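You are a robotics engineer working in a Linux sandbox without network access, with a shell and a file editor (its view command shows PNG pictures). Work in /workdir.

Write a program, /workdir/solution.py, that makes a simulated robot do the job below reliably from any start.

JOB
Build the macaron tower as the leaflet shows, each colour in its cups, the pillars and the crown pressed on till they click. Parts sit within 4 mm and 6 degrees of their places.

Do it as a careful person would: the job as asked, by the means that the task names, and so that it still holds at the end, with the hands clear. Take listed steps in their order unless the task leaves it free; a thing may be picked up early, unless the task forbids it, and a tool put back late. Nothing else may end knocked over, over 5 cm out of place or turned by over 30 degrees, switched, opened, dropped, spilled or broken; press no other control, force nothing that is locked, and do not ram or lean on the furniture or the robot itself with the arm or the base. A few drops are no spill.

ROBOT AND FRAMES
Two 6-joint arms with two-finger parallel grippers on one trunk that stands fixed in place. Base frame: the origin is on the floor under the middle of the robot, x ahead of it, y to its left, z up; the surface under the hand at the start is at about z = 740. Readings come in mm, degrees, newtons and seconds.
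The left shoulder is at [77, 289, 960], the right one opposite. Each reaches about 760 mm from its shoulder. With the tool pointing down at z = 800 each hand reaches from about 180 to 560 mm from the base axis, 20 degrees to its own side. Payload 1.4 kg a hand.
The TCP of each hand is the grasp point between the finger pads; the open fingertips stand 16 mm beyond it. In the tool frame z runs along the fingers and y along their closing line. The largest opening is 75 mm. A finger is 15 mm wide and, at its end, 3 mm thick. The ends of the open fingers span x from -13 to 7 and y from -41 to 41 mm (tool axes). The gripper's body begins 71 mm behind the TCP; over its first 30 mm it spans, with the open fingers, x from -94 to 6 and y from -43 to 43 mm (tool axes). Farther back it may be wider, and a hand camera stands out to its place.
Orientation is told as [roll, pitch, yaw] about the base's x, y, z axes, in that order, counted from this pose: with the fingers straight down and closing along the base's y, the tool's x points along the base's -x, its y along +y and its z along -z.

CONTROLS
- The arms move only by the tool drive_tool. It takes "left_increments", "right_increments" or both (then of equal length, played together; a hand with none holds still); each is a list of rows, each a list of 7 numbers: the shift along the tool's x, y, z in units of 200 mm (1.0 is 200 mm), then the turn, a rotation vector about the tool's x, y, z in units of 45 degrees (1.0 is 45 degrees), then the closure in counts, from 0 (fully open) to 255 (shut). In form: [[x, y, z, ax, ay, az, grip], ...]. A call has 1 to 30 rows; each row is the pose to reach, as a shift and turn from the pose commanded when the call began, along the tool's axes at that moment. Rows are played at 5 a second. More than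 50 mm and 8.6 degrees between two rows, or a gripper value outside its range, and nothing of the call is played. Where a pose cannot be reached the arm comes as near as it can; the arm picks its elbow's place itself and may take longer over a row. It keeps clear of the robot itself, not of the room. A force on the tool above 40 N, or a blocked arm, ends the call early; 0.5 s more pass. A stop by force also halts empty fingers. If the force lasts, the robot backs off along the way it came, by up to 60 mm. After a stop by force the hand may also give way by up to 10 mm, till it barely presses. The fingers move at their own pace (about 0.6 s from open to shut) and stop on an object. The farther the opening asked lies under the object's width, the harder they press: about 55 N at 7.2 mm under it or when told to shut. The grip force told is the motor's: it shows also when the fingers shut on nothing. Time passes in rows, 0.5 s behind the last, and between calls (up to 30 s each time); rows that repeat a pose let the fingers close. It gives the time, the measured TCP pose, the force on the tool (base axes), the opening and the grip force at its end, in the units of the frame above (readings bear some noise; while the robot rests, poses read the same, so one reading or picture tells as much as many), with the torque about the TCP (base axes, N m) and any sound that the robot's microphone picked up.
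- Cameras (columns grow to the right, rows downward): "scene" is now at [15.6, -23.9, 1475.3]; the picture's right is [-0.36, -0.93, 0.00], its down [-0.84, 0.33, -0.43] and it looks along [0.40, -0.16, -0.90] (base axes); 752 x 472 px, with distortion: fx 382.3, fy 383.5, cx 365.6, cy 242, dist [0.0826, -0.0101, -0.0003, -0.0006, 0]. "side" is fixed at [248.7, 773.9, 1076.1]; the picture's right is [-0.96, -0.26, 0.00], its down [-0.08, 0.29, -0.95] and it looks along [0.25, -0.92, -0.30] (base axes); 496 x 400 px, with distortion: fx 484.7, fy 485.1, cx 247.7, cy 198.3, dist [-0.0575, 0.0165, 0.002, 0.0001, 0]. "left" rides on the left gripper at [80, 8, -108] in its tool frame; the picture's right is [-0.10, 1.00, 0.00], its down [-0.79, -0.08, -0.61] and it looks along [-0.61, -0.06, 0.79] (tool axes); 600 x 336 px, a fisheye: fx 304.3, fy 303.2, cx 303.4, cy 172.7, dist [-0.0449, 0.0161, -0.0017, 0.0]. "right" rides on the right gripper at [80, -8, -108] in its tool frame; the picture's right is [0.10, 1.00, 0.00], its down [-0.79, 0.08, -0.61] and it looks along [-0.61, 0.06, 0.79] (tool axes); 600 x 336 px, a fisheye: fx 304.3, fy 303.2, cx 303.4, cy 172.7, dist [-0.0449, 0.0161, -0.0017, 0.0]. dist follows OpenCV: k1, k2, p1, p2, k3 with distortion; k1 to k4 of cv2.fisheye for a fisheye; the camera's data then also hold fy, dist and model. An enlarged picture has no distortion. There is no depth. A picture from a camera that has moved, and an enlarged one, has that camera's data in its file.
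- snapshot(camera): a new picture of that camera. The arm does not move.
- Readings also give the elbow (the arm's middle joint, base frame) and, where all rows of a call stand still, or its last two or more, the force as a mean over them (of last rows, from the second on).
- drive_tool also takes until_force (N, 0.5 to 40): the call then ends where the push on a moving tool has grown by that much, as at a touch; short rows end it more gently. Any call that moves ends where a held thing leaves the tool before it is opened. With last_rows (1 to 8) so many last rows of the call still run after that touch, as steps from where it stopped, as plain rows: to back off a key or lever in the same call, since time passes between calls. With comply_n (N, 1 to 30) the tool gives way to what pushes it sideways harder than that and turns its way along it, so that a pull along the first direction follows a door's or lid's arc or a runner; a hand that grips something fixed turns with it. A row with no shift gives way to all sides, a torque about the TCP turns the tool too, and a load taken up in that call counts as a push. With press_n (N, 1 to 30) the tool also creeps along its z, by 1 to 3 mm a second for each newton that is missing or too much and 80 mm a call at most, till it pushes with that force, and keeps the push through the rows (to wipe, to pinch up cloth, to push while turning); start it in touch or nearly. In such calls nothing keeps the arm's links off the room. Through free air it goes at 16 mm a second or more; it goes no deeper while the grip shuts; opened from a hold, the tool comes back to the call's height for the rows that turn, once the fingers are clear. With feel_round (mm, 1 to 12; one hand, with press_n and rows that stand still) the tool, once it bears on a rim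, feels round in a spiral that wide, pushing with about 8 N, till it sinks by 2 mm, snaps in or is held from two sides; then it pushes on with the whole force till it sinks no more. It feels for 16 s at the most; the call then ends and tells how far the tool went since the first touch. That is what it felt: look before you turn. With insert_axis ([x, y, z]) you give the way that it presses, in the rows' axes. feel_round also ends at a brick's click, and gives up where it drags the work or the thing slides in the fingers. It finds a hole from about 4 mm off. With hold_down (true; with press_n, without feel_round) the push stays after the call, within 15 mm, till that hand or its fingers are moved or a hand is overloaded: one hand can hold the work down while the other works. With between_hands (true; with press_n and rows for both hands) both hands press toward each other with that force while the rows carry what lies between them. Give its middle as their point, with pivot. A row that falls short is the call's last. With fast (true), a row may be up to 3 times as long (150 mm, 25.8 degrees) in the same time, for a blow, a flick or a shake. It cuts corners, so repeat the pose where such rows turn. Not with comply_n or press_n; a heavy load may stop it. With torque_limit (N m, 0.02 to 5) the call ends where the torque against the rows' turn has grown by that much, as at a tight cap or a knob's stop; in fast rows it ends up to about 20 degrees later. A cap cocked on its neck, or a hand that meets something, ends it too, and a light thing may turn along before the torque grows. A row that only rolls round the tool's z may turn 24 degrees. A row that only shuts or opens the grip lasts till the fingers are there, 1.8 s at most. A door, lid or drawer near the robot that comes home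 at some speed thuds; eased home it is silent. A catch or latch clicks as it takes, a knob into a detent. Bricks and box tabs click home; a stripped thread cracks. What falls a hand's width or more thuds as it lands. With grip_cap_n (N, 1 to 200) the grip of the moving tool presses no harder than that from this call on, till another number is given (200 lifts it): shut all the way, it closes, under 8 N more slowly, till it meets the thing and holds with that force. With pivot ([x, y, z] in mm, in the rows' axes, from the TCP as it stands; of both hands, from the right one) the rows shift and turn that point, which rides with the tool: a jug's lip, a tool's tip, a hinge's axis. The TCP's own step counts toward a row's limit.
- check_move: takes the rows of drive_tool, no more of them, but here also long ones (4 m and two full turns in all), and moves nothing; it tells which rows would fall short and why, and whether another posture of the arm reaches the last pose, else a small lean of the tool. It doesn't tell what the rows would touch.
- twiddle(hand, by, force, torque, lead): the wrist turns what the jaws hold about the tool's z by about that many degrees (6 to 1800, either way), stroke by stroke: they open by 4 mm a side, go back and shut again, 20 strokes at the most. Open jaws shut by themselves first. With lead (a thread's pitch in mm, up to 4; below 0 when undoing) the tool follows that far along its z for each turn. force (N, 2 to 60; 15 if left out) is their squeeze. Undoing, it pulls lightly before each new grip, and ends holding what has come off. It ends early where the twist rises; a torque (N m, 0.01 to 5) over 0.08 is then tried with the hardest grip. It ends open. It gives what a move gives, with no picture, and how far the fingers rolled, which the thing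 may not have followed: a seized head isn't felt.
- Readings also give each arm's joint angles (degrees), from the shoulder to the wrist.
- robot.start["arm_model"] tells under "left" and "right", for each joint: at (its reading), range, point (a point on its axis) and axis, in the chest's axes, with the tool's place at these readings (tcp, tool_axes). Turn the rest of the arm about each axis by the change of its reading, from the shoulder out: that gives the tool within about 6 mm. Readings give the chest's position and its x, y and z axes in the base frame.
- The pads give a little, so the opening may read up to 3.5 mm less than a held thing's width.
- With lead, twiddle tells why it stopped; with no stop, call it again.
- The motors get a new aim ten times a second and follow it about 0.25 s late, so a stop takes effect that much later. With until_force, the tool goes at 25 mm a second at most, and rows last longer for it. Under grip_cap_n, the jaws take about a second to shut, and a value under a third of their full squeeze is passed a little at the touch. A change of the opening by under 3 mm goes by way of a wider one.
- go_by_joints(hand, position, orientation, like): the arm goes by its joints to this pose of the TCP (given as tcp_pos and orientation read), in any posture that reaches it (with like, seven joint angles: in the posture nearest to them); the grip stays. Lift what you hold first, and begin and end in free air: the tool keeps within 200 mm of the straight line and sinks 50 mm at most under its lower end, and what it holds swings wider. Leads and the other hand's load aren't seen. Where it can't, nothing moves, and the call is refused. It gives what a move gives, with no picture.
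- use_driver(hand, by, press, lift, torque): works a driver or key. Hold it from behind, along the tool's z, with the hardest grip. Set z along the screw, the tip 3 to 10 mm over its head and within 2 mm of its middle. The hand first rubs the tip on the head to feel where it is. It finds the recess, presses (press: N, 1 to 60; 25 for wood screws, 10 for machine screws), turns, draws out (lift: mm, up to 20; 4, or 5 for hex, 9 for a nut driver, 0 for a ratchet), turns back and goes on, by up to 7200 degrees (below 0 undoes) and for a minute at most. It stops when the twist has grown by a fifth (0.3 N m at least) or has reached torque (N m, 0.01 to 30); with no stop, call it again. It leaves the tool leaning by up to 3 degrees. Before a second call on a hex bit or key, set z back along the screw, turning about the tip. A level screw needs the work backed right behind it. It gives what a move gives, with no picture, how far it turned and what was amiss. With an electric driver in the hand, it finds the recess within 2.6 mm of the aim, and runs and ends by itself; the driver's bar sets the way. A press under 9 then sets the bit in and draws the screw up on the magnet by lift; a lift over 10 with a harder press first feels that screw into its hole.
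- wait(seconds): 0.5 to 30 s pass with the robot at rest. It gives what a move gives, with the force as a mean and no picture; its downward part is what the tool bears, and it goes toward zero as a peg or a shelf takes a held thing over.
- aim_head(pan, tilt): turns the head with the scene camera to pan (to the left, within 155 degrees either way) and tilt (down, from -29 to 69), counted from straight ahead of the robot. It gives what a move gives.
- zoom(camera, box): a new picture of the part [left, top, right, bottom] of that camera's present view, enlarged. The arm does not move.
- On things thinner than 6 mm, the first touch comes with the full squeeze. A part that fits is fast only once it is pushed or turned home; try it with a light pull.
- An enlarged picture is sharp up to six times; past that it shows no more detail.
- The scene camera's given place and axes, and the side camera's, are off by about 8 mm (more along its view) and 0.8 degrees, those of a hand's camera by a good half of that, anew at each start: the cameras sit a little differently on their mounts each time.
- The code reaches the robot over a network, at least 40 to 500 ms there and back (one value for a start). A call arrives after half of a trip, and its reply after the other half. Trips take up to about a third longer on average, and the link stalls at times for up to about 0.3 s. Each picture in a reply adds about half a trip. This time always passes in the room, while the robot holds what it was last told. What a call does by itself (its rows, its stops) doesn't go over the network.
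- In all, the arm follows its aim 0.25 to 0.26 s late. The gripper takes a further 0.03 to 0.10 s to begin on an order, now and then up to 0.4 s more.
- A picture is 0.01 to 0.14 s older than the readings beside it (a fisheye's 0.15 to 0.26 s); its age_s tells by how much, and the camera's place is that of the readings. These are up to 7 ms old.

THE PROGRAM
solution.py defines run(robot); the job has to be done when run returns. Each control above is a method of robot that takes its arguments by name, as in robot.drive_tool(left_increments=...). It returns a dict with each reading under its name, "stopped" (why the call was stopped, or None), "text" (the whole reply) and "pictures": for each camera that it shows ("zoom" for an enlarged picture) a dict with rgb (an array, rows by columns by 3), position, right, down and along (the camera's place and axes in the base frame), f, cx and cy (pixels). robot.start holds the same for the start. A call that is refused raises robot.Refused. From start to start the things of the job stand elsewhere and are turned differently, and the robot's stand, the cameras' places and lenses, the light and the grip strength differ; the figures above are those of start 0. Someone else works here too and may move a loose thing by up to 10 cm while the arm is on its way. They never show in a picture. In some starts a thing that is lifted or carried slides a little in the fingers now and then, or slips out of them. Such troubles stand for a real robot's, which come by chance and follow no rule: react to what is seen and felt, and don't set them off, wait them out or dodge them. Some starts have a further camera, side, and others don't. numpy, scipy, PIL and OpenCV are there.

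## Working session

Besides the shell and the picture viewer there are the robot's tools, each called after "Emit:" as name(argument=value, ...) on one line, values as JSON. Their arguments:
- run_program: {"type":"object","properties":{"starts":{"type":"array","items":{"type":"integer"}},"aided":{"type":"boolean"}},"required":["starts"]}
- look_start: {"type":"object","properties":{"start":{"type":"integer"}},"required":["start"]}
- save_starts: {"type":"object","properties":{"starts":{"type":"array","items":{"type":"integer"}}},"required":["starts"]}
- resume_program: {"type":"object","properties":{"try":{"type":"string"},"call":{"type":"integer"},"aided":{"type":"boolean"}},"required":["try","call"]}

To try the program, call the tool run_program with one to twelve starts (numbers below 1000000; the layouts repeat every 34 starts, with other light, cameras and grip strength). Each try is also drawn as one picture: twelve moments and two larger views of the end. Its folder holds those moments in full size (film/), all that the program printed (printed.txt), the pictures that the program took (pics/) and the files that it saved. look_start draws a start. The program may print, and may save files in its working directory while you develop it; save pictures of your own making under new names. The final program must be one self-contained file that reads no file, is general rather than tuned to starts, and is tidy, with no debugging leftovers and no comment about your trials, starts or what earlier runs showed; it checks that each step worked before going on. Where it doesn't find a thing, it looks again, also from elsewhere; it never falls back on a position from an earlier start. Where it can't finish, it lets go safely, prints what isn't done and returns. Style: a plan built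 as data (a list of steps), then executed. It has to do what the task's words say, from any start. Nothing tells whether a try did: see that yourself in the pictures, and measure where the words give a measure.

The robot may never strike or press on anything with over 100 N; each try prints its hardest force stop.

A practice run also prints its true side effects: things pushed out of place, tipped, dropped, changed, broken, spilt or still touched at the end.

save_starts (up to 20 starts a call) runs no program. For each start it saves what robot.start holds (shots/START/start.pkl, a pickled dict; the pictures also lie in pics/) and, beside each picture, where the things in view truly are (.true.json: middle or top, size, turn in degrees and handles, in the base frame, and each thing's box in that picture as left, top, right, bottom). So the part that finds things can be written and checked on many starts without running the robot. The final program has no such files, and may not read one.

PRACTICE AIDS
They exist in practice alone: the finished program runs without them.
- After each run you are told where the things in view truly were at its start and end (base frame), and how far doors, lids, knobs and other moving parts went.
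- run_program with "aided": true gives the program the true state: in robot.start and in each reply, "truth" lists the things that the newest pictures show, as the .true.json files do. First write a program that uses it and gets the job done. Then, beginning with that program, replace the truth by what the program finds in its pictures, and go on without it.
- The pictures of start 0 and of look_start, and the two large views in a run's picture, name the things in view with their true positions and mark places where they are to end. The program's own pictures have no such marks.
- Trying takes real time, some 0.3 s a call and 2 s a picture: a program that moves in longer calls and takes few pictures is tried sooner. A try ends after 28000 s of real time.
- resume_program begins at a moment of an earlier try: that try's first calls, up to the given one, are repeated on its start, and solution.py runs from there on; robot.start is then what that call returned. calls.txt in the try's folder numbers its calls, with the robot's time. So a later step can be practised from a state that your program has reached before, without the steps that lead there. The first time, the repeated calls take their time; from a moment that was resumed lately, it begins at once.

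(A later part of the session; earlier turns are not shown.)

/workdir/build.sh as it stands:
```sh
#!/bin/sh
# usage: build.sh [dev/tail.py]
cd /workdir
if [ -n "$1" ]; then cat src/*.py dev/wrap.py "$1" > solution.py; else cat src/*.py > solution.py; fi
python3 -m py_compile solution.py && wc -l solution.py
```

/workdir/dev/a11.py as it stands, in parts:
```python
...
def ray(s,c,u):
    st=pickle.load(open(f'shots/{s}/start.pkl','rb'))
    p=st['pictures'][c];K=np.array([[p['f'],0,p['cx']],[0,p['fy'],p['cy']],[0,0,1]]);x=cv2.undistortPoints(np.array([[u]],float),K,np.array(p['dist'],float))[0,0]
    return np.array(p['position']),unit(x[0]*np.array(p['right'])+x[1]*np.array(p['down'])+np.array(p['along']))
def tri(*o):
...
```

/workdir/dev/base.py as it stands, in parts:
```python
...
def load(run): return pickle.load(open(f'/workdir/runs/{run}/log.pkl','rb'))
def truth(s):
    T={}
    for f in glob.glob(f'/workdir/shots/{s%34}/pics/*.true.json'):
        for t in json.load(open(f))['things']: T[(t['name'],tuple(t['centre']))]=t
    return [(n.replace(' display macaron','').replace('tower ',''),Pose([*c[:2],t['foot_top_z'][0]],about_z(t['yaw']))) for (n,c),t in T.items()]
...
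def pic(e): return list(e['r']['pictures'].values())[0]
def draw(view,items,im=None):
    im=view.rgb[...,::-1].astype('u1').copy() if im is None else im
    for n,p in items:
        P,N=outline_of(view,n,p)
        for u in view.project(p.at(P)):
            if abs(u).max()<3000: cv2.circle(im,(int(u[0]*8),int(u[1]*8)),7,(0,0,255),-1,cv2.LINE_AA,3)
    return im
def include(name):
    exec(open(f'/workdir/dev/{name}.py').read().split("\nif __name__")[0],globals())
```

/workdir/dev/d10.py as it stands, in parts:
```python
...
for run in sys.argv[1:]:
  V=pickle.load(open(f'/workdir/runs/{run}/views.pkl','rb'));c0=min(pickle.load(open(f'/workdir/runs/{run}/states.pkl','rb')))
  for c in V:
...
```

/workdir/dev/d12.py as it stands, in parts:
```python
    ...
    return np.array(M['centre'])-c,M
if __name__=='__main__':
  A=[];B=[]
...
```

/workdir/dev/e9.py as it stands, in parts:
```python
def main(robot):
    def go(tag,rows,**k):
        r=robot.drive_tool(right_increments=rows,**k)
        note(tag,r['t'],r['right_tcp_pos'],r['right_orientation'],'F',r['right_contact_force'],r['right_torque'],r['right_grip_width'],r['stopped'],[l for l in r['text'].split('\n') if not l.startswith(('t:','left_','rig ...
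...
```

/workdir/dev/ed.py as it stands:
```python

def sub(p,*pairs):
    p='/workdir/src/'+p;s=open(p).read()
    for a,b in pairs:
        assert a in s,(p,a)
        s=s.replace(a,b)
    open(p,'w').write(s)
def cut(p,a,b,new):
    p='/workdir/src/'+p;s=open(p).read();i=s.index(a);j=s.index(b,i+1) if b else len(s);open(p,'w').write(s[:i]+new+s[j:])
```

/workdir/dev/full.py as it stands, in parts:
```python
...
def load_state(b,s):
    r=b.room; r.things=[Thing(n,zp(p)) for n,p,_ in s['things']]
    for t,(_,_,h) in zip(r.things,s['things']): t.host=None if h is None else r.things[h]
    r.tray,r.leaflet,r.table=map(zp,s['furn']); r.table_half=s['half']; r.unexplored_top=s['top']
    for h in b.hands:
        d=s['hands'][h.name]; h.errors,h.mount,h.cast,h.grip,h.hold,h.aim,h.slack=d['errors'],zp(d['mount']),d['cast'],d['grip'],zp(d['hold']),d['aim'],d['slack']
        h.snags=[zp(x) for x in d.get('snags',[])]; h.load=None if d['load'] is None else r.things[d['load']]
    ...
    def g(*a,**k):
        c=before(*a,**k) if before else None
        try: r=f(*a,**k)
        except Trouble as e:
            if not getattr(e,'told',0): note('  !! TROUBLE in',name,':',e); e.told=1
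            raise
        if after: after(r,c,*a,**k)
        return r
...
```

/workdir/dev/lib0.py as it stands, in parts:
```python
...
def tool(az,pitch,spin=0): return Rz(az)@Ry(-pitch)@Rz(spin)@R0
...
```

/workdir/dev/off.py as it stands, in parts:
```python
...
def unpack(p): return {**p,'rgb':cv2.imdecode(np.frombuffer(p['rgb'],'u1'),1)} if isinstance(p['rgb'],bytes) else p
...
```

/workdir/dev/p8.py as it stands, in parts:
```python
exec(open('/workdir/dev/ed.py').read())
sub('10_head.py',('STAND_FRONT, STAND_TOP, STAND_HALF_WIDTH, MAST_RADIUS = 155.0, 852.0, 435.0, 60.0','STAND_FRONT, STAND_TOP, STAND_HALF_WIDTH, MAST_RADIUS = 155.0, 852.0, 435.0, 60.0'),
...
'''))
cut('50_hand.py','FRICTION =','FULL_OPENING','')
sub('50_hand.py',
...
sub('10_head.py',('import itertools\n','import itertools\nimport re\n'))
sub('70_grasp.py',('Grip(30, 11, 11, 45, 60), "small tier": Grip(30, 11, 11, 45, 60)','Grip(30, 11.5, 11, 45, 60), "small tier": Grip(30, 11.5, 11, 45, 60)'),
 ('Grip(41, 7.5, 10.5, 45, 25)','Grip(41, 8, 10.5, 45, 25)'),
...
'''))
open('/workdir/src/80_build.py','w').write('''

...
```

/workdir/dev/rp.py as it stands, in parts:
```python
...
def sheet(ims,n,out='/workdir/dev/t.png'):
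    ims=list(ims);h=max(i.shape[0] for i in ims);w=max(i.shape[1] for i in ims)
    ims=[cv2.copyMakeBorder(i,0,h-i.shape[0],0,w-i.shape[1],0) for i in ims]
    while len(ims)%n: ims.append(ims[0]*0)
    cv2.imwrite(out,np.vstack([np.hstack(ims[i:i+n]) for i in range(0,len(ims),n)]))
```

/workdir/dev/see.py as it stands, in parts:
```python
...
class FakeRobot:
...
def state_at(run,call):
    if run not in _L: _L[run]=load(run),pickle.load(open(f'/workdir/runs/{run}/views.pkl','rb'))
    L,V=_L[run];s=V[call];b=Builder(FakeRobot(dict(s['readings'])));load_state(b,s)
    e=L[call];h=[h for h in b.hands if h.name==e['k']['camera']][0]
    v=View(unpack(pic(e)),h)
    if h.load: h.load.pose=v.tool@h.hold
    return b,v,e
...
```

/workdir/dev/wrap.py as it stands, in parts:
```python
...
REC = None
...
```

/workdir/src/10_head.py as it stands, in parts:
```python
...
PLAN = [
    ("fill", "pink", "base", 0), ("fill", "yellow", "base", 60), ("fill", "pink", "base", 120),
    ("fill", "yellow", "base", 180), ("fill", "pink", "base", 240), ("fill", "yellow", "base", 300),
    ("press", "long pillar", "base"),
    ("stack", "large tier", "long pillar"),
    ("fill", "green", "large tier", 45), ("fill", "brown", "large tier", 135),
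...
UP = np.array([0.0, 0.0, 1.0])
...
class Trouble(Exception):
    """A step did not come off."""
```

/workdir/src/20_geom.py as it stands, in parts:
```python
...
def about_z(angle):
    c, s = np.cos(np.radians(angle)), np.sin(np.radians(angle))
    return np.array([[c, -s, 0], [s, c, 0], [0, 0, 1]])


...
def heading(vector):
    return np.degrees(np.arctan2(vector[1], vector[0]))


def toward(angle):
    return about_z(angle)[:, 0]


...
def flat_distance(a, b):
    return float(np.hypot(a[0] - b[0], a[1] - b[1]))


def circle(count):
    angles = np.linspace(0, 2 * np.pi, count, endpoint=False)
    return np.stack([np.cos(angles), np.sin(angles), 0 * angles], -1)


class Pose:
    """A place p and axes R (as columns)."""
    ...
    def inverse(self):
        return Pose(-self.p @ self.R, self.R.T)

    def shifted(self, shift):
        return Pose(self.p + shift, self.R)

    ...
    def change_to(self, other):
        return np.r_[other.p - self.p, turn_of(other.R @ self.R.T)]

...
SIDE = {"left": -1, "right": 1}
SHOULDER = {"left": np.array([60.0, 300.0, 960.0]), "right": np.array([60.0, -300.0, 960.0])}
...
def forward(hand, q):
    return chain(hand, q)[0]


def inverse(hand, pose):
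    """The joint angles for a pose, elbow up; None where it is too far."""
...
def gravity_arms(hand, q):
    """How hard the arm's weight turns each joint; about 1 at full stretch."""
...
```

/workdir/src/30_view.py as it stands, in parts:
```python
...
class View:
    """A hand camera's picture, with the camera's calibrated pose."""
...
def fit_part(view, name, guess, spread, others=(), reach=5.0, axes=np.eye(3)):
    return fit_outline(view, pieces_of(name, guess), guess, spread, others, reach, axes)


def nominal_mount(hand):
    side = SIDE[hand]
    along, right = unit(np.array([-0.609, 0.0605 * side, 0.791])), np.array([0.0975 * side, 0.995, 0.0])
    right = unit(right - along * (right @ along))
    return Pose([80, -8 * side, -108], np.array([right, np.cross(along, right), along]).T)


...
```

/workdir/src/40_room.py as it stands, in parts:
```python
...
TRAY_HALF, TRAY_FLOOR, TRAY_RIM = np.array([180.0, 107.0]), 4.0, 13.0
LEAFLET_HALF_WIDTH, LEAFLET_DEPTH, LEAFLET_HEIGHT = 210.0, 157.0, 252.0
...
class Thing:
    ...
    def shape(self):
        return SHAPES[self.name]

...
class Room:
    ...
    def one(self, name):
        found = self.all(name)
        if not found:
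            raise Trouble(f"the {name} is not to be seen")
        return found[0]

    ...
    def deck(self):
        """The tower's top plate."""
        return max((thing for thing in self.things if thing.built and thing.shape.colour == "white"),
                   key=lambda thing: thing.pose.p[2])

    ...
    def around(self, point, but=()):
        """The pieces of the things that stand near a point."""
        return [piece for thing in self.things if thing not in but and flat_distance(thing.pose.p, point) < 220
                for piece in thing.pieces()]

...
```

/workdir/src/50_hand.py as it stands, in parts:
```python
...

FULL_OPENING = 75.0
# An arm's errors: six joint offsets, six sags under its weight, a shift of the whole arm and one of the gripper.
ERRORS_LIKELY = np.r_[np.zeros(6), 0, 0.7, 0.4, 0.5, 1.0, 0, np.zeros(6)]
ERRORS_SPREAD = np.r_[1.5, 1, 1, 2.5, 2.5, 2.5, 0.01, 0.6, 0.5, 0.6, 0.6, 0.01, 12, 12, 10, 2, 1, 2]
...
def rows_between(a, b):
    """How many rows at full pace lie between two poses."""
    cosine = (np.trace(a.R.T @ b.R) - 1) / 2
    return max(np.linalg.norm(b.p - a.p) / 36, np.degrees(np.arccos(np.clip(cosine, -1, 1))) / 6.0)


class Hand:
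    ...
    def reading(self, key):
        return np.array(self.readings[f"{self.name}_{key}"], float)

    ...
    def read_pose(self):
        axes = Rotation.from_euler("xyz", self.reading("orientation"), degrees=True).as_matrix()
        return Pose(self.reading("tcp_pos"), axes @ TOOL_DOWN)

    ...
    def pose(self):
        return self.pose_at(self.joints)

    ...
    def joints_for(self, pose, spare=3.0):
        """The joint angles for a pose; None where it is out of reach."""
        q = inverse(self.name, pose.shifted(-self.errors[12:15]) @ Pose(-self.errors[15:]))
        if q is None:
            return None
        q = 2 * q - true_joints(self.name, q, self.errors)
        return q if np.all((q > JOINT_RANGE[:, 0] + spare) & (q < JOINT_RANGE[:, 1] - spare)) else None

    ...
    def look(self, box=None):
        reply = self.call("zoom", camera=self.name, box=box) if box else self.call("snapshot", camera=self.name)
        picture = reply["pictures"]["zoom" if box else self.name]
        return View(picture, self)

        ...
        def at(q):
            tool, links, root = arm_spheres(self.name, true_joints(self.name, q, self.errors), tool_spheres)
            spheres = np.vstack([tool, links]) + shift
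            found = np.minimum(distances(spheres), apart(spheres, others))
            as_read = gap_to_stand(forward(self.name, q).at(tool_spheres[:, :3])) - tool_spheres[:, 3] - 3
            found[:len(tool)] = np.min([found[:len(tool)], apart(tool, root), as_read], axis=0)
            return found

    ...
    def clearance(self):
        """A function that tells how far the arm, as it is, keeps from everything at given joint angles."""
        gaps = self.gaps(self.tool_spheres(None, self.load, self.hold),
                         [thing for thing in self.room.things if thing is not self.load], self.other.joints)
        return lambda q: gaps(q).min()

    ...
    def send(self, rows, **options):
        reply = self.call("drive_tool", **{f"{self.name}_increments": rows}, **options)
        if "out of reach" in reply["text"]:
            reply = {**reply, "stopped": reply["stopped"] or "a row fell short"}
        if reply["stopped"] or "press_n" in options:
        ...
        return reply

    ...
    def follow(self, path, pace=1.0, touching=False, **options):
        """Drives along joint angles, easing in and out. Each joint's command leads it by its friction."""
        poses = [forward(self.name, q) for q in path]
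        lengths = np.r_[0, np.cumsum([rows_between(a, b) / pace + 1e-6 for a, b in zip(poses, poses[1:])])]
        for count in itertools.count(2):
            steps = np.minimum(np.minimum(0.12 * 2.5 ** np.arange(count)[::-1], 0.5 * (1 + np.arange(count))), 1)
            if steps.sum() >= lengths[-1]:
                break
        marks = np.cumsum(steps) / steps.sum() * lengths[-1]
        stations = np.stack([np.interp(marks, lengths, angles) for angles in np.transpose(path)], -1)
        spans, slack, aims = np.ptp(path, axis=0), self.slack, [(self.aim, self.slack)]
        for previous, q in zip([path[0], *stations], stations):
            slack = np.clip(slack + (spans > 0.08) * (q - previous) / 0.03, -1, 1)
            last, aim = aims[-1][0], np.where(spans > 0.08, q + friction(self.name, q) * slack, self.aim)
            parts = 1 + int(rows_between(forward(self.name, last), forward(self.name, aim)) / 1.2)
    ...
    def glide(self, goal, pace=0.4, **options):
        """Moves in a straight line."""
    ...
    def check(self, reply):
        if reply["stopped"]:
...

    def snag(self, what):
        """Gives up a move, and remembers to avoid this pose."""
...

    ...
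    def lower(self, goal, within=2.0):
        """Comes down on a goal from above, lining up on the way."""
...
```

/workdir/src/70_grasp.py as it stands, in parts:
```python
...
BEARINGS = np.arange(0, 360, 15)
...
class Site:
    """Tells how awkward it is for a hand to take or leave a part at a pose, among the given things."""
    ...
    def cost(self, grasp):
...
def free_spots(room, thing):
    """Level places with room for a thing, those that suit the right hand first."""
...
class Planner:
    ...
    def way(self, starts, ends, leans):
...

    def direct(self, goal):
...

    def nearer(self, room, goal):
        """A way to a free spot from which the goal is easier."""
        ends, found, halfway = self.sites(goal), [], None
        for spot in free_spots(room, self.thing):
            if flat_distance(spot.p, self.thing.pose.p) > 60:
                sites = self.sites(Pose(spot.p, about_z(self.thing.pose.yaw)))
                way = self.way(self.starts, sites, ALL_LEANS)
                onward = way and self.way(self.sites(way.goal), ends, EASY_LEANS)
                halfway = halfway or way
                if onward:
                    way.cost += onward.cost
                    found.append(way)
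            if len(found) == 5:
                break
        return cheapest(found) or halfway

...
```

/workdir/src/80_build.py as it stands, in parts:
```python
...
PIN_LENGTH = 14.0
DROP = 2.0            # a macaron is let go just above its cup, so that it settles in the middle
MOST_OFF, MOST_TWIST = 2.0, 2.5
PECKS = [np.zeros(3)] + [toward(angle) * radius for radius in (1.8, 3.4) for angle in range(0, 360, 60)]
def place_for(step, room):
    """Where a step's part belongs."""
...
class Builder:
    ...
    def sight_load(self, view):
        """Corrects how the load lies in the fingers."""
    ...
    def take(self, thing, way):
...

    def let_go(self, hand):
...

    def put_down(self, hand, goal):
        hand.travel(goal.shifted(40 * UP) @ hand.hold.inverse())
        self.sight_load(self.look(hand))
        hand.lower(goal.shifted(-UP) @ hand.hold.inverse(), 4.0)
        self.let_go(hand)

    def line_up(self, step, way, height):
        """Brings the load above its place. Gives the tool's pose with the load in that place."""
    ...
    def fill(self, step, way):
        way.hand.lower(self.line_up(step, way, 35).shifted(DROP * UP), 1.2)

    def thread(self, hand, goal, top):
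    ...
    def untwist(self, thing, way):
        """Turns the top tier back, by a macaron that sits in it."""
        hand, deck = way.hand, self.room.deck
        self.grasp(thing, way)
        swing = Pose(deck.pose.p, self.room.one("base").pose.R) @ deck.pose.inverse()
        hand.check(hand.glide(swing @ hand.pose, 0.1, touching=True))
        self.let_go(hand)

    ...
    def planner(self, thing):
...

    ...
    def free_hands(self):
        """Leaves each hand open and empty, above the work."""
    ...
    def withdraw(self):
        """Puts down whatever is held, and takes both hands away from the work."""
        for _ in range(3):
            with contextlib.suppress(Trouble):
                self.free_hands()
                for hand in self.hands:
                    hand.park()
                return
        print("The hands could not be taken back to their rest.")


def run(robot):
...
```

```bash
cd /workdir; python3 -c "
import pickle
for s in (0,6,8,11,16,24,27,29): print(s,{k:v['step'] for k,v in pickle.load(open(f'runs/022_start{s}/states.pkl','rb')).items()})"
cat > dev/exp1.py <<'E'
def main(robot):
    global BUILDER
    b=BUILDER=Builder(robot); s=pickle.load(open(f'/workdir/runs/{STATE[0]}/states.pkl','rb'))[STATE[1]]; load_state(b,s)
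    step=PLAN[0]; CUR[:]=[step]; thing=[t for t in b.room.things if t.name=='pink' and t.host][0]
    def drop(h):
        return lambda hand,goal: hand.lower(goal.shifted(h*UP),1.2)
    def pressed(hand,goal):
        hand.lower(goal.shifted(3*UP),1.2); hand.glide(goal.shifted(-7*UP),0.1,touching=True)
    def twisted(hand,goal):
        hand.lower(goal.shifted(3*UP),1.2); g=goal.shifted(-5*UP); c=Pose((g@hand.hold).p)
        path=[hand.joints]+[hand.joints_for(c@Pose([0,0,0],about_z(a))@c.inverse()@g) for a in (0,4,8,4,0,-4,-8,-4,0)]
        hand.follow(path,0.3,touching=True)
    def creep(hand,goal):
        hand.lower(goal.shifted(3*UP),1.2); hand.send([[0,0,0,0,0,0,hand.grip]]*12,press_n=6,comply_n=1,insert_axis=[float(v) for v in -hand.pose.R[2]])
    def wiggle(hand,goal):
        hand.lower(goal.shifted(3*UP),1.2); g=goal.shifted(-5*UP)
        path=[hand.joints]+[hand.joints_for(g.shifted(toward(a)*3*(1-a/720))) for a in range(0,721,45)]
        hand.follow(path,0.06,touching=True)
    for label,f in eval(PICK):
        for off in ((2.2,0),(-2.2,0),(0,2.2)):
            try:
                thing.host=None; way=b.planner(thing).direct(place_for(step,b.room)); hand=way.hand; b.take(thing,way)
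                goal=b.line_up(step,way,35); R=about_z(heading(goal.R[:,0])); f(hand,goal.shifted(R@[*off,0]))
                miss=(hand.pose.p-goal.p)@R; F=hand.reading('contact_force'); b.let_go(hand); hand.look()
                T=REC.truth['things'] if isinstance(REC.truth,dict) else REC.truth
                D=[x for x in T if 'base' in x['name']][0]; c=np.array(D['centre'][:2])+68*toward(D['yaw'])[:2]
                M=min((x for x in T if 'pink' in x['name']),key=lambda x:flat_distance(x['centre'],c))
                print(label,off,'hand',miss,'F',F,'true',np.r_[np.array(M['centre'][:2])-c,0]@R,'h',M['foot_top_z'][1]-M['foot_top_z'][0],D['centre'][:2])
                thing.pose=Pose(place_for(step,b.room).p,thing.pose.R)
            except Trouble as e: print(label,off,e); b.free_hands()
E
cat > dev/cfg.py <<'E'
STATE=('022_start0',61)
PICK="[('drop8',drop(8)),('pressed',pressed),('twisted',twisted),('creep',creep),('wiggle',wiggle)]"
E
cat dev/full.py > dev/tail.py; sed -i '$d' dev/tail.py; cat dev/exp1.py >> dev/tail.py; echo "run = wrapped(main)" >> dev/tail.py; ./build.sh dev/tail.py
```

```text
0 {46: 0, 62: 1, 108: 2, 124: 3, 141: 4, 177: 5, 218: 6, 238: 7, 254: 8, 270: 9, 285: 10, 316: 11, 348: 12, 367: 13, 386: 14, 403: 15, 444: 16, 477: 17, 514: 18}
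6 {47: 0, 86: 1, 122: 2, 158: 3, 189: 4, 223: 5, 257: 6, 276: 7, 295: 8, 328: 9}
8 {46: 0, 62: 1, 78: 2, 109: 3, 129: 4, 145: 5}
11 {45: 0, 81: 1, 98: 2, 142: 3, 166: 4, 182: 5, 214: 6, 283: 7, 303: 8, 348: 9, 384: 10}
16 {46: 0, 82: 1, 107: 2}
24 {45: 0, 61: 1, 111: 2}
27 {45: 0, 61: 1, 78: 2, 95: 3, 110: 4, 145: 5, 195: 6, 211: 7, 230: 8, 264: 9, 309: 10, 324: 11, 339: 12, 369: 13}
29 {47: 0, 75: 1, 90: 2}
1995 solution.py
```

```bash
cd /workdir; sed -i 's/,61)/,62)/' dev/cfg.py; sed -n 60,64p runs/022_start0/calls.txt | cut -c1-100
```

```text
60 129.0 s drive_tool
61 129.1 s snapshot
62 129.5 s zoom
63 134.2 s drive_tool
64 134.3 s snapshot
```

Emit:
resume_program(try="022_start0", call=62, aided=true)

```text
start 0: the program ran to its end; ended at 449 s after 218 calls; force stops 0; side effects: none; picture: runs/023_start0/film.png
truly, at the start (base frame, mm): tower base middle [411.0, -205.0, 762.0], turned -93.0 degrees; large tier middle [350.0, -520.0, 751.0], turned -10.0 degrees; small tier middle [588.0, -599.0, 751.0], turned 65.0 degrees; pink display macaron middle [358.0, 138.0, 757.0], turned -20.0 degrees; yellow display macaron middle [569.0, 234.0, 753.0], turned 107.0 degrees; pink display macaron middle [660.0, 197.0, 753.0], turned 171.0 degrees; yellow display macaron middle [402.0, 30.0, 757.0], turned -178.0 degrees; pink display macaron middle [438.0, -53.0, 753.0], turned 47.0 degrees; yellow display macaron middle [687.0, 12.0, 753.0], turned -34.0 degrees; green display macaron middle [424.0, 90.0, 757.0], turned -164.0 degrees; brown display macaron middle [354.0, 276.0, 753.0], turned 60.0 degrees; green display macaron middle [675.0, 103.0, 753.0], turned -19.0 degrees; brown display macaron middle [264.0, -95.0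, 753.0], turned 61.0 degrees; purple display macaron middle [271.0, 276.0, 753.0], turned 70.0 degrees; purple display macaron middle [534.0, 23.0, 757.0], turned 132.0 degrees; purple display macaron middle [536.0, 118.0, 757.0], turned 45.0 degrees
truly, at the end (base frame, mm): tower base middle [411.0, -205.0, 762.0], turned -93.0 degrees; large tier middle [350.0, -520.0, 751.0], turned -10.0 degrees; small tier middle [588.0, -599.0, 751.0], turned 65.0 degrees; pink display macaron middle [358.0, 138.0, 757.0], turned -20.0 degrees; yellow display macaron middle [569.0, 234.0, 753.0], turned 107.0 degrees; pink display macaron middle [660.0, 197.0, 753.0], turned 171.0 degrees; yellow display macaron middle [402.0, 30.0, 757.0], turned -178.0 degrees; pink display macaron middle [408.0, -273.0, 771.0], turned 37.0 degrees; yellow display macaron middle [687.0, 12.0, 753.0], turned -34.0 degrees; green display macaron middle [424.0, 90.0, 757.0], turned -164.0 degrees; brown display macaron middle [354.0, 276.0, 753.0], turned 60.0 degrees; green display macaron middle [675.0, 103.0, 753.0], turned -19.0 degrees; brown display macaron middle [264.0, -95.0, 753.0], turned 61.0 degrees; purple display macaron middle [271.0, 276.0, 753.0], turned 70.0 degrees; purple display macaron middle [534.0, 23.0, 757.0], turned 132.0 degrees; purple display macaron middle [536.0, 118.0, 757.0], turned 45.0 degrees
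drop8 (2.2, 0) hand [ 2.  -0.2  8.4] F [-0.2  0.5  1. ] true [ 2.4 -0.5  0. ] h 30.0 [411.0, -205.0]
drop8 (-2.2, 0) hand [-2.7 -0.1  8.2] F [-0.6  0.1  0.8] true [-0.8 -0.7  0. ] h 28.0 [411.0, -205.0]
drop8 (0, 2.2) hand [0.  2.3 7.7] F [-0.4 -0.3  0.4] true [0.7 1.  0. ] h 28.0 [411.0, -205.0]
pressed (2.2, 0) hand [ 0.1 -0.7  0.7] F [-0.6  0.8  5. ] true [ 0.2 -1.   0. ] h 27.0 [411.0, -205.0]
pressed (-2.2, 0) hand [-1.8 -0.7  0.2] F [ 1.2 -0.6  7.6] true [-0.5  0.2  0. ] h 26.0 [411.0, -205.0]
pressed (0, 2.2) hand [-0.6  1.1  1.2] F [1.  1.5 5.4] true [ 0.5 -0.   0. ] h 26.0 [411.0, -205.0]
twisted (2.2, 0) hand [-0.9 -0.5  0.9] F [-2.4 -1.2  3.9] true [-0.5  0.2  0. ] h 26.0 [411.0, -205.0]
twisted (-2.2, 0) hand [-1.3 -0.6  0.5] F [-0.1 -0.2  3.5] true [ 0.5 -0.   0. ] h 26.0 [411.0, -205.0]
twisted (0, 2.2) hand [-0.4  0.2  0.9] F [-1.3 -0.2  4.7] true [ 0.5 -0.   0. ] h 26.0 [411.0, -205.0]
creep (2.2, 0) hand [0.3 0.9 0.6] F [0.3 0.4 7.5] true [-0.5  0.2  0. ] h 26.0 [411.0, -205.0]
creep (-2.2, 0) hand [-1.1 -0.4  0.3] F [-1.6 -0.6  7.6] true [-0.5  0.2  0. ] h 26.0 [411.0, -205.0]
creep (0, 2.2) hand [-0.5  1.8  0.3] F [0.6 0.1 7.7] true [0.7 1.  0. ] h 28.0 [411.0, -205.0]
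wiggle (2.2, 0) hand [0.  0.6 0.9] F [-1.7  0.2  2.4] true [-0.3  1.2  0. ] h 27.0 [411.0, -205.0]
wiggle (-2.2, 0) hand [-1.1  0.7  0.6] F [0.2 0.5 3.9] true [-0.5  0.2  0. ] h 26.0 [411.0, -205.0]
wiggle (0, 2.2) hand [-1.   1.4  0.7] F [-2.7 -0.6  2.5] true [-0.5  0.2  0. ] h 27.0 [411.0, -205.0]
calls 219 wall 407 in robot 398
```

```bash
cd /workdir; cat > dev/x.py <<'E'
exec(open('/workdir/dev/ed.py').read())
sub('80_build.py',('''        way.hand.lower(self.line_up(step, way, 35).shifted(DROP * UP), 1.2)
''','''        """A macaron is dropped the last bit into a tier, which gives way to it; elsewhere it is nestled in."""
        hand, goal = way.hand, self.line_up(step, way, 35)
        hand.lower(goal.shifted(DROP * UP), 1.2)
        if "tier" not in step[2]:
            middle = Pose((goal @ hand.hold).p)
            path = [hand.joints_for(Pose(middle.p - 6 * UP, about_z(angle)) @ middle.inverse() @ goal, 1.0)
                    for angle in (0, 4, 0, -4, 0)]
            hand.check(hand.follow([hand.joints] + [q for q in path if q is not None], 0.25, touching=True))
'''),("DROP = 2.0            # a macaron is let go just above its cup, so that it settles in the middle\n","DROP = 2.0\n"))
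E
python3 dev/x.py; grep -A40 "STEP 5" runs/022_start8/notes.txt | cut -c1-150 | head -36; grep "VERDICT blue" runs/022_start0/notes.txt; python3 -c "
import pickle
print([k for k in pickle.load(open('runs/022_start8/views.pkl','rb')) if k>145])"
```

```text
[145] STEP 5 ('fill', 'yellow', 'base', 300) t 268.7
[145]  take yellow [677.3  60.8 737.2] left lean 45 cost 12.7 -> [299.  20. 744.]
[147]   jaw 55.0 [ 0. -0.  0.]
[149]   located yellow [ 1.7 -3.3 -1.   0.1]
[154]   settled 4 [0.5 0.3 1.9]
[155]   touch [-1.   1.  -2.9  0.2  0.3  0.1] F [-0.8 -0.2  1.2]
[156]   jaw 0 [ 1.5  0.4 -1.9]
[157]   held w 39.7 off [ 0.1 -0.   4.7]
[160]   load [-2.   0.  -0.9  0.   1.2 -0.1]
[162]   settled 1 [ 1.3 -0.3  1.1]
[163]   touch [ 4.8 -4.9  6.6 -1.5 -1.1  0. ] F [0.2 0.6 3.8]
[165]   settled 1 [ 0.8 -0.4  0.4]
[166]   touch [ 4.6 -5.3  6.3 -1.3 -1.2  0.1] F [-1.1  1.6  3.9]
[167]   settled 0 [-0.   0.3 -1. ]
[168]   touch [ 4.1 -3.6  6.4 -1.1 -0.9  0.1] F [-1.   1.5  3.3]
[169]   touch [ 6.7 -8.  12.5 -2.2 -1.9  0.1] F [-1.4  2.7  6.8]
[169]   !! TROUBLE in attempt : something is under the left hand
[170]   !! TROUBLE in free_hands : there is no room to put the yellow down
[170]   !! TROUBLE in free_hands : there is no room to put the yellow down
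[170]   !! TROUBLE in free_hands : there is no room to put the yellow down
[170]   !! TROUBLE in free_hands : there is no room to put the yellow down
[170]   !! TROUBLE in free_hands : there is no room to put the yellow down
[170]   !! TROUBLE in free_hands : there is no room to put the yellow down
Traceback (most recent call last):
  File "solution.py", line 1897, in run
    try: main(REC)
         ~~~~^^^^^
  File "solution.py", line 1962, in main
    else: b.build()
          ~~~~~~~^^
  File "solution.py", line 1831, in build
    self.carry_out(self.to_do[0])
    ~~~~~~~~~~~~~~^^^^^^^^^^^^^^^
  File "solution.py", line 1921, in g
    try: r=f(*a,**k)
           ~^^^^^^^^
[534]   VERDICT blue [ 1.6 -1.2  0. ] 0.92 66
[149, 159, 160]
```

```bash
cd /workdir; grep -A60 "STEP 7" runs/022_start27/notes.txt | grep -v -E "jaw|settled" | cut -c1-130 | head -36; cat dev/tr.py | head -12; python3 dev/tr.py 022_start27 large 211 264 | cut -c1-100;  python3 dev/see.py 022_start27 164 167
```

```text
[211] STEP 7 ('stack', 'large tier', 'long pillar') t 360.4
[211]  take large tier [ 394.  -667.   739.9] right lean 0 cost 2.1 -> [ 421.7 -384.1  826.5]
[214]   located large tier [-1.2  0.3  5.4 -0.3]
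[216]   touch [-0.3  0.3 -0.2  0.2 -0.3  0.1] F [-1.2  0.3  1.7]
[218]   held w 31.1 off [-0.2  0.2  0.5]
[220]   load [-0.6 -0.4 -0.7  0.2  1.1 -0.1]
[220]   tower base [0. 0. 0. 0.] z0 4.0 twist 0.0 NOT SEEN
[226]   touch [ 1.  -0.7  0.5 -0.1 -0.4 -0.3] F [-0.1  0.  -0.4]
[227]   touch [ 0.8 -0.1  0.9  0.3 -0.3  0.1] F [0.4 0.8 0.4]
[230]   tower large tier [ 0.4  0.  -0.3  0.1] z0 3.8 twist 0.1 
[230]   VERDICT large tier [-0.1 -0.   0.2] 0.99 269
[230] STEP 8 ('fill', 'green', 'large tier', 45) t 391.8
[230]  take green [425.4 -49.3 743.8] right lean 0 cost 0.2 -> [ 438.9 -433.3  831.3]
[233]   located green [-0.3  1.1  3.5  0. ]
[235]   touch [-0.7 -0.1 -0.7 -0.3 -0.1  0.2] F [ 0.2 -1.7  1.3]
[237]   held w 39.9 off [1.2 0.8 0.9]
[240]   load [-0.5 -0.1 -2.3  0.  -0.7  0. ]
[240]   tower large tier [ 1.  -0.3 -0.1  0.1] z0 3.7 twist 0.2 
[242]   touch [-0.6 -0.2 -0.9  0.1  0.1 -0.1] F [-1.8  0.2  1. ]
[245]   tower large tier [-0.3  1.   0.5  3.2] z0 4.2 twist 3.4 
[246]   VERDICT green [ 0.6 -0.   0.1] 0.85 61
[246]  UNTWIST 3.403036220468266
[247]   tower large tier [-0.2 -0.1  0.1 -0.1] z0 4.3 twist 3.3 
[247]   located green [-0.4 -0.3 -0.1 -0.1]
[249]   touch [ 0.9 -0.5  0.7  0.1 -0.2 -0. ] F [ 0.5 -0.4  1.6]
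[251]   touch [ 1.1  0.7  0.3 -0.1 -0.4  0.6] F [ 1.8 -0.7 -0.7]
[254]   tower large tier [ 0.1 -0.5 -0.2 -0.8] z0 4.2 twist 2.5 
[255]   VERDICT green [0.3 0.  0.1] 0.81 58
[255]  UNTWIST 2.5211126445802563
[256]   tower large tier [-0.1 -0.  -0.1 -0.1] z0 4.1 twist 2.4 
[256]   located green [-0.3 -0.3 -0.4 -0.3]
[258]   touch [-0.5  0.8 -0.7  0.  -0.1  0. ] F [-0.5 -0.2  0. ]
[260]   touch [ 1.4 -0.8  0.2 -0.3 -0.5  0.3] F [ 2.4 -0.7  0. ]
[263]   tower large tier [ 0.1  0.1 -0.3 -0.6] z0 3.8 twist 1.8 
[264]   VERDICT green [ 0.3 -0.2  0. ] 0.75 54
[264] STEP 9 ('fill', 'brown', 'large tier', 135) t 441.4
import pickle,sys
L=pickle.load(open(f'/workdir/runs/{sys.argv[1]}/log.pkl','rb'));names=sys.argv[2].split(',');a=int(sys.argv[3]) if len(sys.argv)>3 else 0;b=int(sys.argv[4]) if len(sys.argv)>4 else 10**9
t=0;last={}
for i,e in enumerate(L):
    t=e['r'].get('t') or t
    T=e['r'].get('truth') or []
    T=T['things'] if isinstance(T,dict) else T
    if a<=i<=b and e['c'] in('snapshot','zoom'):
        o=[(x['name'][:6],[int(v) for v in x['centre']],x['yaw'],x['tilt']) for x in T if any(n in x['name'] for n in names)]
        o=[x for x in o if x not in last.get('all',[])];last.setdefault('all',[]).extend(o)
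        if o: print(i,'t',t,*o)
211 t 360.4 ('large ', [384, -668, 751], -85.0, 0)
220 t 376.7 ('large ', [412, -389, 894], -116.0, 0)
230 t 391.8 ('large ', [413, -386, 833], -116.0, 0)
245 t 417.0 ('large ', [413, -386, 833], -113.0, 0)
254 t 429.2 ('large ', [413, -386, 833], -114.0, 0)
263 t 441.4 ('large ', [413, -386, 833], -115.0, 0)
```

View /workdir/dev/t.png

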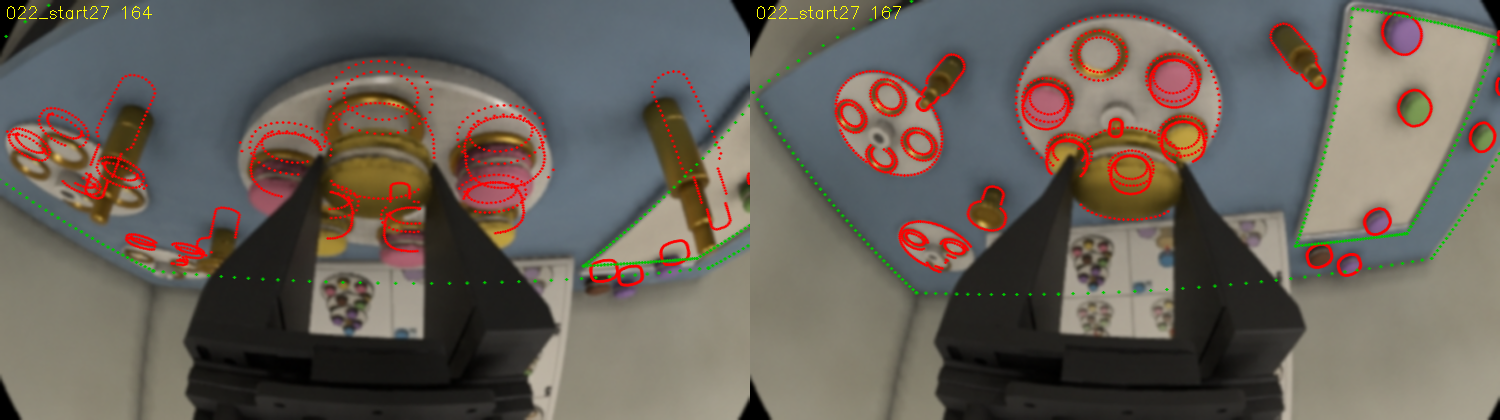

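```bash
cd /workdir; grep -A22 "STEP 5" runs/022_start27/notes.txt | cut -c1-130; cat > dev/x.py <<'E'
exec(open('/workdir/dev/base.py').read());include('see')
L=load('022_start27')
for i in range(160,168):
    r=L[i]['r'];print(i,L[i]['c'],r.get('t'),r.get('stopped'),*[r.get(h+k) for h in('right',) for k in('_tcp_pos','_joint angles','_contact_force','_torque')],[p.get('age_s') for p in r['pictures'].values()])
b,v,e=state_at('022_start27',164);h=v.hand;print(h.name,v.camera.p,v.tool.p,h.clearance()(h.joints),gravity_arms(h.name,h.joints))
z=View(unpack(pic(L[165])),h);b.room.things=b.room.things;sheet([draw(z,[(t.name,t.pose) for t in b.room.things if t.built or t is h.load])],1)
E
python3 dev/x.py
```

```text
[145] STEP 5 ('fill', 'yellow', 'base', 300) t 258.3
[145]  take yellow [ 638.3 -105.6  742.8] right lean 30 cost 9.0 -> [ 354.8 -388.8  761.6]
[151]   located yellow [ 1.3 -0.7  1.6  0. ]
[157]   settled 4 [-2.6 -1.6 -8.6]
[158]   touch [ 4.6  1.8  1.2  0.4 -0.5 -0.1] F [ 0.  -0.8  0.8]
[159]   settled 0 [-0.9 -0.7 -1.2]
[160]   touch [ 0.8 -0.8 -1.4 -0.2 -0.  -0.2] F [-3.4 -1.2  1. ]
[161]   jaw 0 [3.6 2.7 7.8]
[162]   held w 39.9 off [-5.1 -1.4 -6.4]
[165]   load [-7.4  0.  -4.6  0.1  1.  -1.3]
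[165]   tower base [0. 0. 0. 0.] z0 3.6 twist 0.0 NOT SEEN
[165]  FIND TOWER
[167]   tower base [-1.2  1.2 -2.2  0.2] z0 1.3 twist 0.0 
[167]   !! TROUBLE in attempt : the tower does not show where it was
[170]   load [ 0.1  0.  -0.2  0.   0.1 -0. ]
[171]   settled 0 [ 1.2 -0.8  1.6]
[172]   touch [ 4.4  0.3  6.2 -0.  -0.8 -0.1] F [-1.  -0.8  6.2]
[173]   settled 0 [-0.2 -0.1 -1.4]
[174]   touch [ 4.  -0.4  6.3  0.1 -0.7 -0.1] F [-2.2  0.2  5.4]
[175]   settled 0 [-0.1  0.4  0.2]
[176]   touch [ 3.   0.1  6.1 -0.  -0.6  0.1] F [-2.1 -0.5  3.9]
[177]   touch [ 6.2  1.1 12.   0.  -1.4  0.1] F [-3.6 -0.3  8.6]
[178]   jaw 55.0 [ 0.8 -0.8  0.3]
160 drive_tool 283.1 None [630.7, -116.7, 757.1] [18.4, 77.6, 0.0, 32.0, 43.3, 92.8, 2.4] [-3.4, -1.2, 1.0] [0.03, -0.03, -0.02] []
161 drive_tool 285.1 None [634.0, -113.9, 764.7] [18.5, 77.2, 0.0, 31.4, 43.2, 92.7, 2.4] [4.1, 1.6, 0.5] [0.03, 0.02, 0.06] []
162 drive_tool 287.2 None [638.6, -112.6, 816.5] [18.5, 78.7, 0.0, 17.0, 54.9, 92.6, 2.3] [-1.6, 0.3, 0.9] [0.02, -0.05, 0.0] []
163 drive_tool 291.5 None [332.5, -386.2, 810.0] [-17.9, 4.9, 0.0, 143.4, 6.4, 87.6, -6.8] [-2.8, 0.6, 0.2] [-0.02, 0.02, -0.05] []
164 snapshot None None None None None None [0.206]
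165 zoom None None None None None None [0.218]
166 drive_tool 294.3 None [305.5, -354.4, 963.0] [-11.7, -3.3, 0.0, 110.8, 63.4, 91.3, 0.4] [0.2, -0.5, -1.9] [-0.02, -0.04, -0.01] []
167 snapshot None None None None None None [0.225]
right [ 222.32 -369.29  881.17] [ 341.11 -386.31  821.58] 27.89252298921747 [0.   0.34 0.67 0.43 0.04 0.  ]
```

View /workdir/dev/t.png

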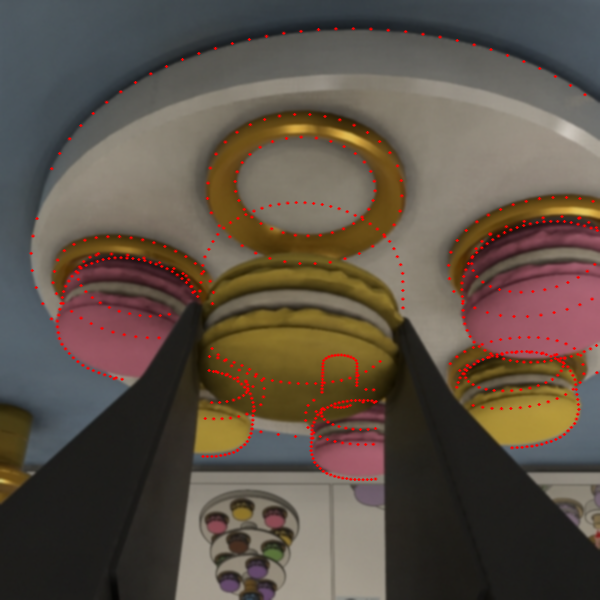

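```bash
cd /workdir; cat > dev/d13.py <<'E'
# how far the true camera pose (from the plate's fit, 6 dof) is from the arm model, against the joint angles
exec(open('/workdir/dev/base.py').read());include('see')
np.set_printoptions(precision=1,suppress=True,linewidth=200,floatmode='fixed',sign=' ')
b,v,e=state_at('022_start27',164);L=_L['022_start27'][0];h=v.hand
base=b.room.one('base');p=pic(L[164]);print(p['position'],p['along'],h.read_pose.at(nominal_mount('right').p),h.read_pose.R@nominal_mount('right').R[:,2], v.camera.R[:,2]*100)
for dz in (-15,-10,0):
  for dx in (0,10,20):
    f=fit_part(v,'base',base.pose.shifted([dx,0,dz]),[30,30,30,9,9,9],b.room.around(base.pose.p,[base]),10.0);print(dx,dz,base.pose.change_to(f.pose),'%.2f %d'%(f.share,f.count))
print(h.errors)
E
python3 dev/d13.py
```

```text
[ 215.4 -370.5  873.6] [ 0.9 -0.1 -0.5] [ 214.6 -371.2  873.3] [ 0.9 -0.1 -0.5] [ 90.8 -12.0 -40.2]
0 -15 [ 16.9  -5.6 -20.5   5.9  -3.9  -7.1] 0.07 11
10 -15 [17.1 -2.7  7.1 -0.5 -1.6 -2.0] 0.27 25
20 -15 [12.4 -4.4  9.7 -0.6 -0.9  0.2] 0.76 79
0 -10 [ 9.4  2.7  0.6 -0.6 -9.0 -5.1] 0.19 24
10 -10 [12.5 -4.5  9.4 -0.6 -0.8  0.2] 0.73 102
20 -10 [12.6 -4.5  9.4 -0.5 -0.9  0.2] 0.73 102
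0 0 [12.6 -4.5  9.3 -0.6 -0.9  0.2] 0.72 102
10 0 [12.5 -4.5  9.4 -0.6 -0.8  0.2] 0.74 103
20 0 [12.5 -4.5  9.4 -0.5 -0.9  0.1] 0.73 102
[ 0.3 -0.8 -0.0 -3.0 -0.5  1.1  0.0  0.5  0.4  0.5  0.2  0.0 -4.1 -1.2  2.0 -2.5  1.1 -3.3]
```

```bash
cd /workdir; cat > dev/x.py <<'E'
exec(open('/workdir/dev/base.py').read())
L=load('022_start27')
for i in (162,163):
  R=np.array(L[i]['k']['right_increments']);d=np.diff(np.vstack([R[:1]*0,R]),axis=0);print(np.linalg.norm(d[:,:3],axis=1)*200,np.linalg.norm(d[:,3:6],axis=1)*45);print(L[i]['r']['text'][:100].replace('\n',' | '))
print(L[164]['r']['text'][:300])
E
python3 dev/x.py; sed -n 160,167p runs/022_start27/calls.txt; grep -B1 -A12 "^\[145\]  take" runs/022_start27/notes.txt | head -3; python3 - <<'E'
import pickle,numpy as np
L=pickle.load(open('/workdir/runs/022_start27/log.pkl','rb'))
for i in range(150,163):
    r=L[i]['r'];print(i,L[i]['c'],r.get('right_tcp_pos'),r.get('right_joint angles'),r.get('right_contact_force'))
E
```

```text
[27.15 12.28 12.28 12.47  3.67  1.47  0.  ] [2.19 0.01 0.   2.   0.   0.   0.  ]
t: 287.2 | left_tcp_pos: [243.7, 463.0, 1000.0] | left_orientation: [-0.6, 1.9, 22.4] | left_contact_force
[29.7  33.63 31.56 33.95 33.96 33.96 33.96 33.97 33.98 33.98 34.   34.01 34.02 27.17 29.59 10.12  4.03  0.  ] [1.62 0.07 0.54 2.25 2.27 2.29 2.32 2.35 2.37 2.4  2.43 2.46 2.49 1.71 0.89 0.01 0.   0.  ]
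t: 291.5 | left_tcp_pos: [243.6, 462.9, 1000.0] | left_orientation: [-0.6, 1.9, 22.4] | left_contact_force
taken
160 283.1 s drive_tool
161 285.1 s drive_tool
162 287.2 s drive_tool
163 291.5 s drive_tool
164 291.6 s snapshot
165 291.9 s zoom
166 294.3 s drive_tool
167 294.4 s snapshot
[145] STEP 5 ('fill', 'yellow', 'base', 300) t 258.3
[145]  take yellow [ 638.3 -105.6  742.8] right lean 30 cost 9.0 -> [ 354.8 -388.8  761.6]
[151]   located yellow [ 1.3 -0.7  1.6  0. ]
150 drive_tool [518.1, -98.6, 894.8] [19.3, 32.1, 0.0, 87.2, 33.7, 90.8, 69.4] [1.8, 0.6, -1.2]
151 snapshot None None None
152 drive_tool [621.1, -119.1, 783.4] [18.4, 79.5, 0.0, 21.4, 55.0, 92.5, 2.5] [2.0, 1.8, -0.8]
153 drive_tool [637.6, -114.5, 785.3] [18.4, 74.0, 0.0, 33.8, 42.4, 92.7, 2.4] [-4.6, -1.3, -0.1]
154 drive_tool [630.2, -115.7, 762.0] [18.4, 78.5, 0.0, 28.9, 45.8, 92.3, 2.1] [2.7, 1.9, 0.2]
155 drive_tool [628.1, -117.5, 765.1] [18.4, 76.2, 0.0, 33.0, 44.0, 92.7, 2.3] [-1.8, -0.9, -1.1]
156 drive_tool [628.1, -116.8, 764.4] [18.4, 76.4, 0.0, 32.6, 44.2, 92.6, 2.5] [-3.3, -1.5, 1.2]
157 drive_tool [626.9, -117.7, 759.1] [18.4, 76.9, 0.0, 32.7, 44.0, 92.5, 2.1] [-3.0, -0.7, -0.1]
158 drive_tool [634.3, -114.6, 759.5] [18.4, 78.7, 0.0, 29.4, 44.1, 92.4, 2.5] [0.0, -0.8, 0.8]
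159 drive_tool [628.7, -116.8, 766.4] [18.4, 76.4, 0.0, 32.2, 44.4, 92.5, 2.4] [0.4, 0.9, -1.3]
160 drive_tool [630.7, -116.7, 757.1] [18.4, 77.6, 0.0, 32.0, 43.3, 92.8, 2.4] [-3.4, -1.2, 1.0]
161 drive_tool [634.0, -113.9, 764.7] [18.5, 77.2, 0.0, 31.4, 43.2, 92.7, 2.4] [4.1, 1.6, 0.5]
162 drive_tool [638.6, -112.6, 816.5] [18.5, 78.7, 0.0, 17.0, 54.9, 92.6, 2.3] [-1.6, 0.3, 0.9]
```

```bash
cd /workdir; cat > dev/x.py <<'E'
exec(open('/workdir/dev/ed.py').read())
sub('50_hand.py',('''        poses = [forward(self.name, q) for q in path]
        lengths = np.r_[0, np.cumsum([rows_between(a, b) / pace + 1e-6 for a, b in zip(poses, poses[1:])])]
''','''        poses = [forward(self.name, q) for q in path]
        lengths = np.maximum([rows_between(a, b) for a, b in zip(poses, poses[1:])],
                             np.abs(np.diff(path, axis=0)).max(1) / JOINT_PACE)
        lengths = np.r_[0, np.cumsum(lengths / pace + 1e-6)]
'''),("FULL_OPENING = 75.0\n","FULL_OPENING = 75.0\nJOINT_PACE = 5.5      # the most that a joint turns in a row\n"))
sub('80_build.py',("DROP = 2.0","DROP = 3.5"),
('''        swing = Pose(deck.pose.p, self.room.one("base").pose.R) @ deck.pose.inverse()
''','''        back = -self.room.twist - np.sign(self.room.twist)
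        swing = Pose(deck.pose.p, about_z(back)) @ Pose(-deck.pose.p)
'''),
('''        self.sight_load(self.look(hand))
        hand.lower(goal.shifted(-UP) @ hand.hold.inverse(), 4.0)
''','''        with contextlib.suppress(Trouble):
            self.sight_load(self.look(hand))
        tool = goal @ hand.hold.inverse()
        hand.check(hand.glide(tool.shifted(12 * UP)))
        hand.check(hand.glide(tool.shifted(-3 * UP), 0.2, touching=True))
        if hand.pose.p[2] > tool.p[2] + 14:
            hand.snag(f"something is under the {hand.load.name}")
'''))
cut('70_grasp.py','''        for spot in free_spots(room, self.thing):
            site =''',None,'''        turns, options = [Pose([0, 0, 0], about_z(bearing)) for bearing in BEARINGS], []
        for spot in free_spots(room, self.thing):
            site = Site(hand, self.thing.name, spot, self.others)
            costs = [site.cost(turned @ hand.hold.inverse()) for turned in turns]
            if np.isfinite(min(costs)):
                options.append((min(costs) + 0.3 * len(options), spot @ turns[np.argmin(costs)]))
            if len(options) == 12:
                break
        if not options:
            raise Trouble(f"there is no room to put the {self.thing.name} down")
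        return min(options, key=lambda option: option[0])[1]


''')
E
python3 dev/x.py; cat > dev/map.py <<'E'
# map.py RUN[:call]... : the model of the room from above
exec(open('/workdir/dev/base.py').read());include('see')
COL=dict(pink=(180,130,255),yellow=(0,220,255),green=(80,200,100),brown=(40,70,120),purple=(200,80,150),blue=(230,150,50),gold=(0,150,200),white=(235,235,235))
def builder(run,call=None):
    S=pickle.load(open(f'/workdir/runs/{run}/states.pkl','rb'));s=S[call or max(S)];b=Builder(FakeRobot(dict(s['readings'])));load_state(b,s);return b,s
def plan_view(b,k=.62):
    im=np.full((int(720*k),int(1270*k),3),255,'u1');u=lambda p:(int((470-p[1])*k),int((870-p[0])*k));r=b.room
    sq=np.array([(1,1),(1,-1),(-1,-1),(-1,1)])
    for P,half,c in((r.table,r.table_half,(220,190,160)),(r.tray,TRAY_HALF,(200,210,210))): cv2.fillPoly(im,[np.array([u(p) for p in P.at(np.c_[sq*half,np.zeros(4)])])],c)
    cv2.fillPoly(im,[np.array([u(p) for p in r.leaflet.at(np.c_[sq*[LEAFLET_DEPTH/2,LEAFLET_HALF_WIDTH]+[LEAFLET_DEPTH/2,0],np.zeros(4)])])],(150,150,150))
    for h in SIDE:
        for R in(690,740): cv2.circle(im,u(SHOULDER[h]),int(R*k),(0,0,255) if h=='left' else (255,0,0),1)
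    for t in sorted(r.things,key=lambda t:t.pose.p[2]):
        cv2.circle(im,u(t.pose.p),int(t.shape.radius*k),COL[t.shape.colour],-1);cv2.circle(im,u(t.pose.p),int(t.shape.radius*k),(0,0,0),1)
        d=min(flat_distance(t.pose.p,SHOULDER[h]) for h in SIDE)
        if d>670: cv2.putText(im,'%d'%d,u(t.pose.p+[25,15,0]),0,.4,(0,0,0),1)
    return im
if __name__=='__main__':
    ims=[]
    for a in sys.argv[1:]:
        run,_,c=a.partition(':');b,s=builder(run,int(c) if c else None);im=plan_view(b);cv2.putText(im,a,(5,15),0,.5,(0,0,0),1);ims.append(im)
    sheet(ims,2)
E
python3 dev/map.py 022_start6 022_start11 022_start16 022_start24 022_start27 022_start29
```

```text
(no output)
```

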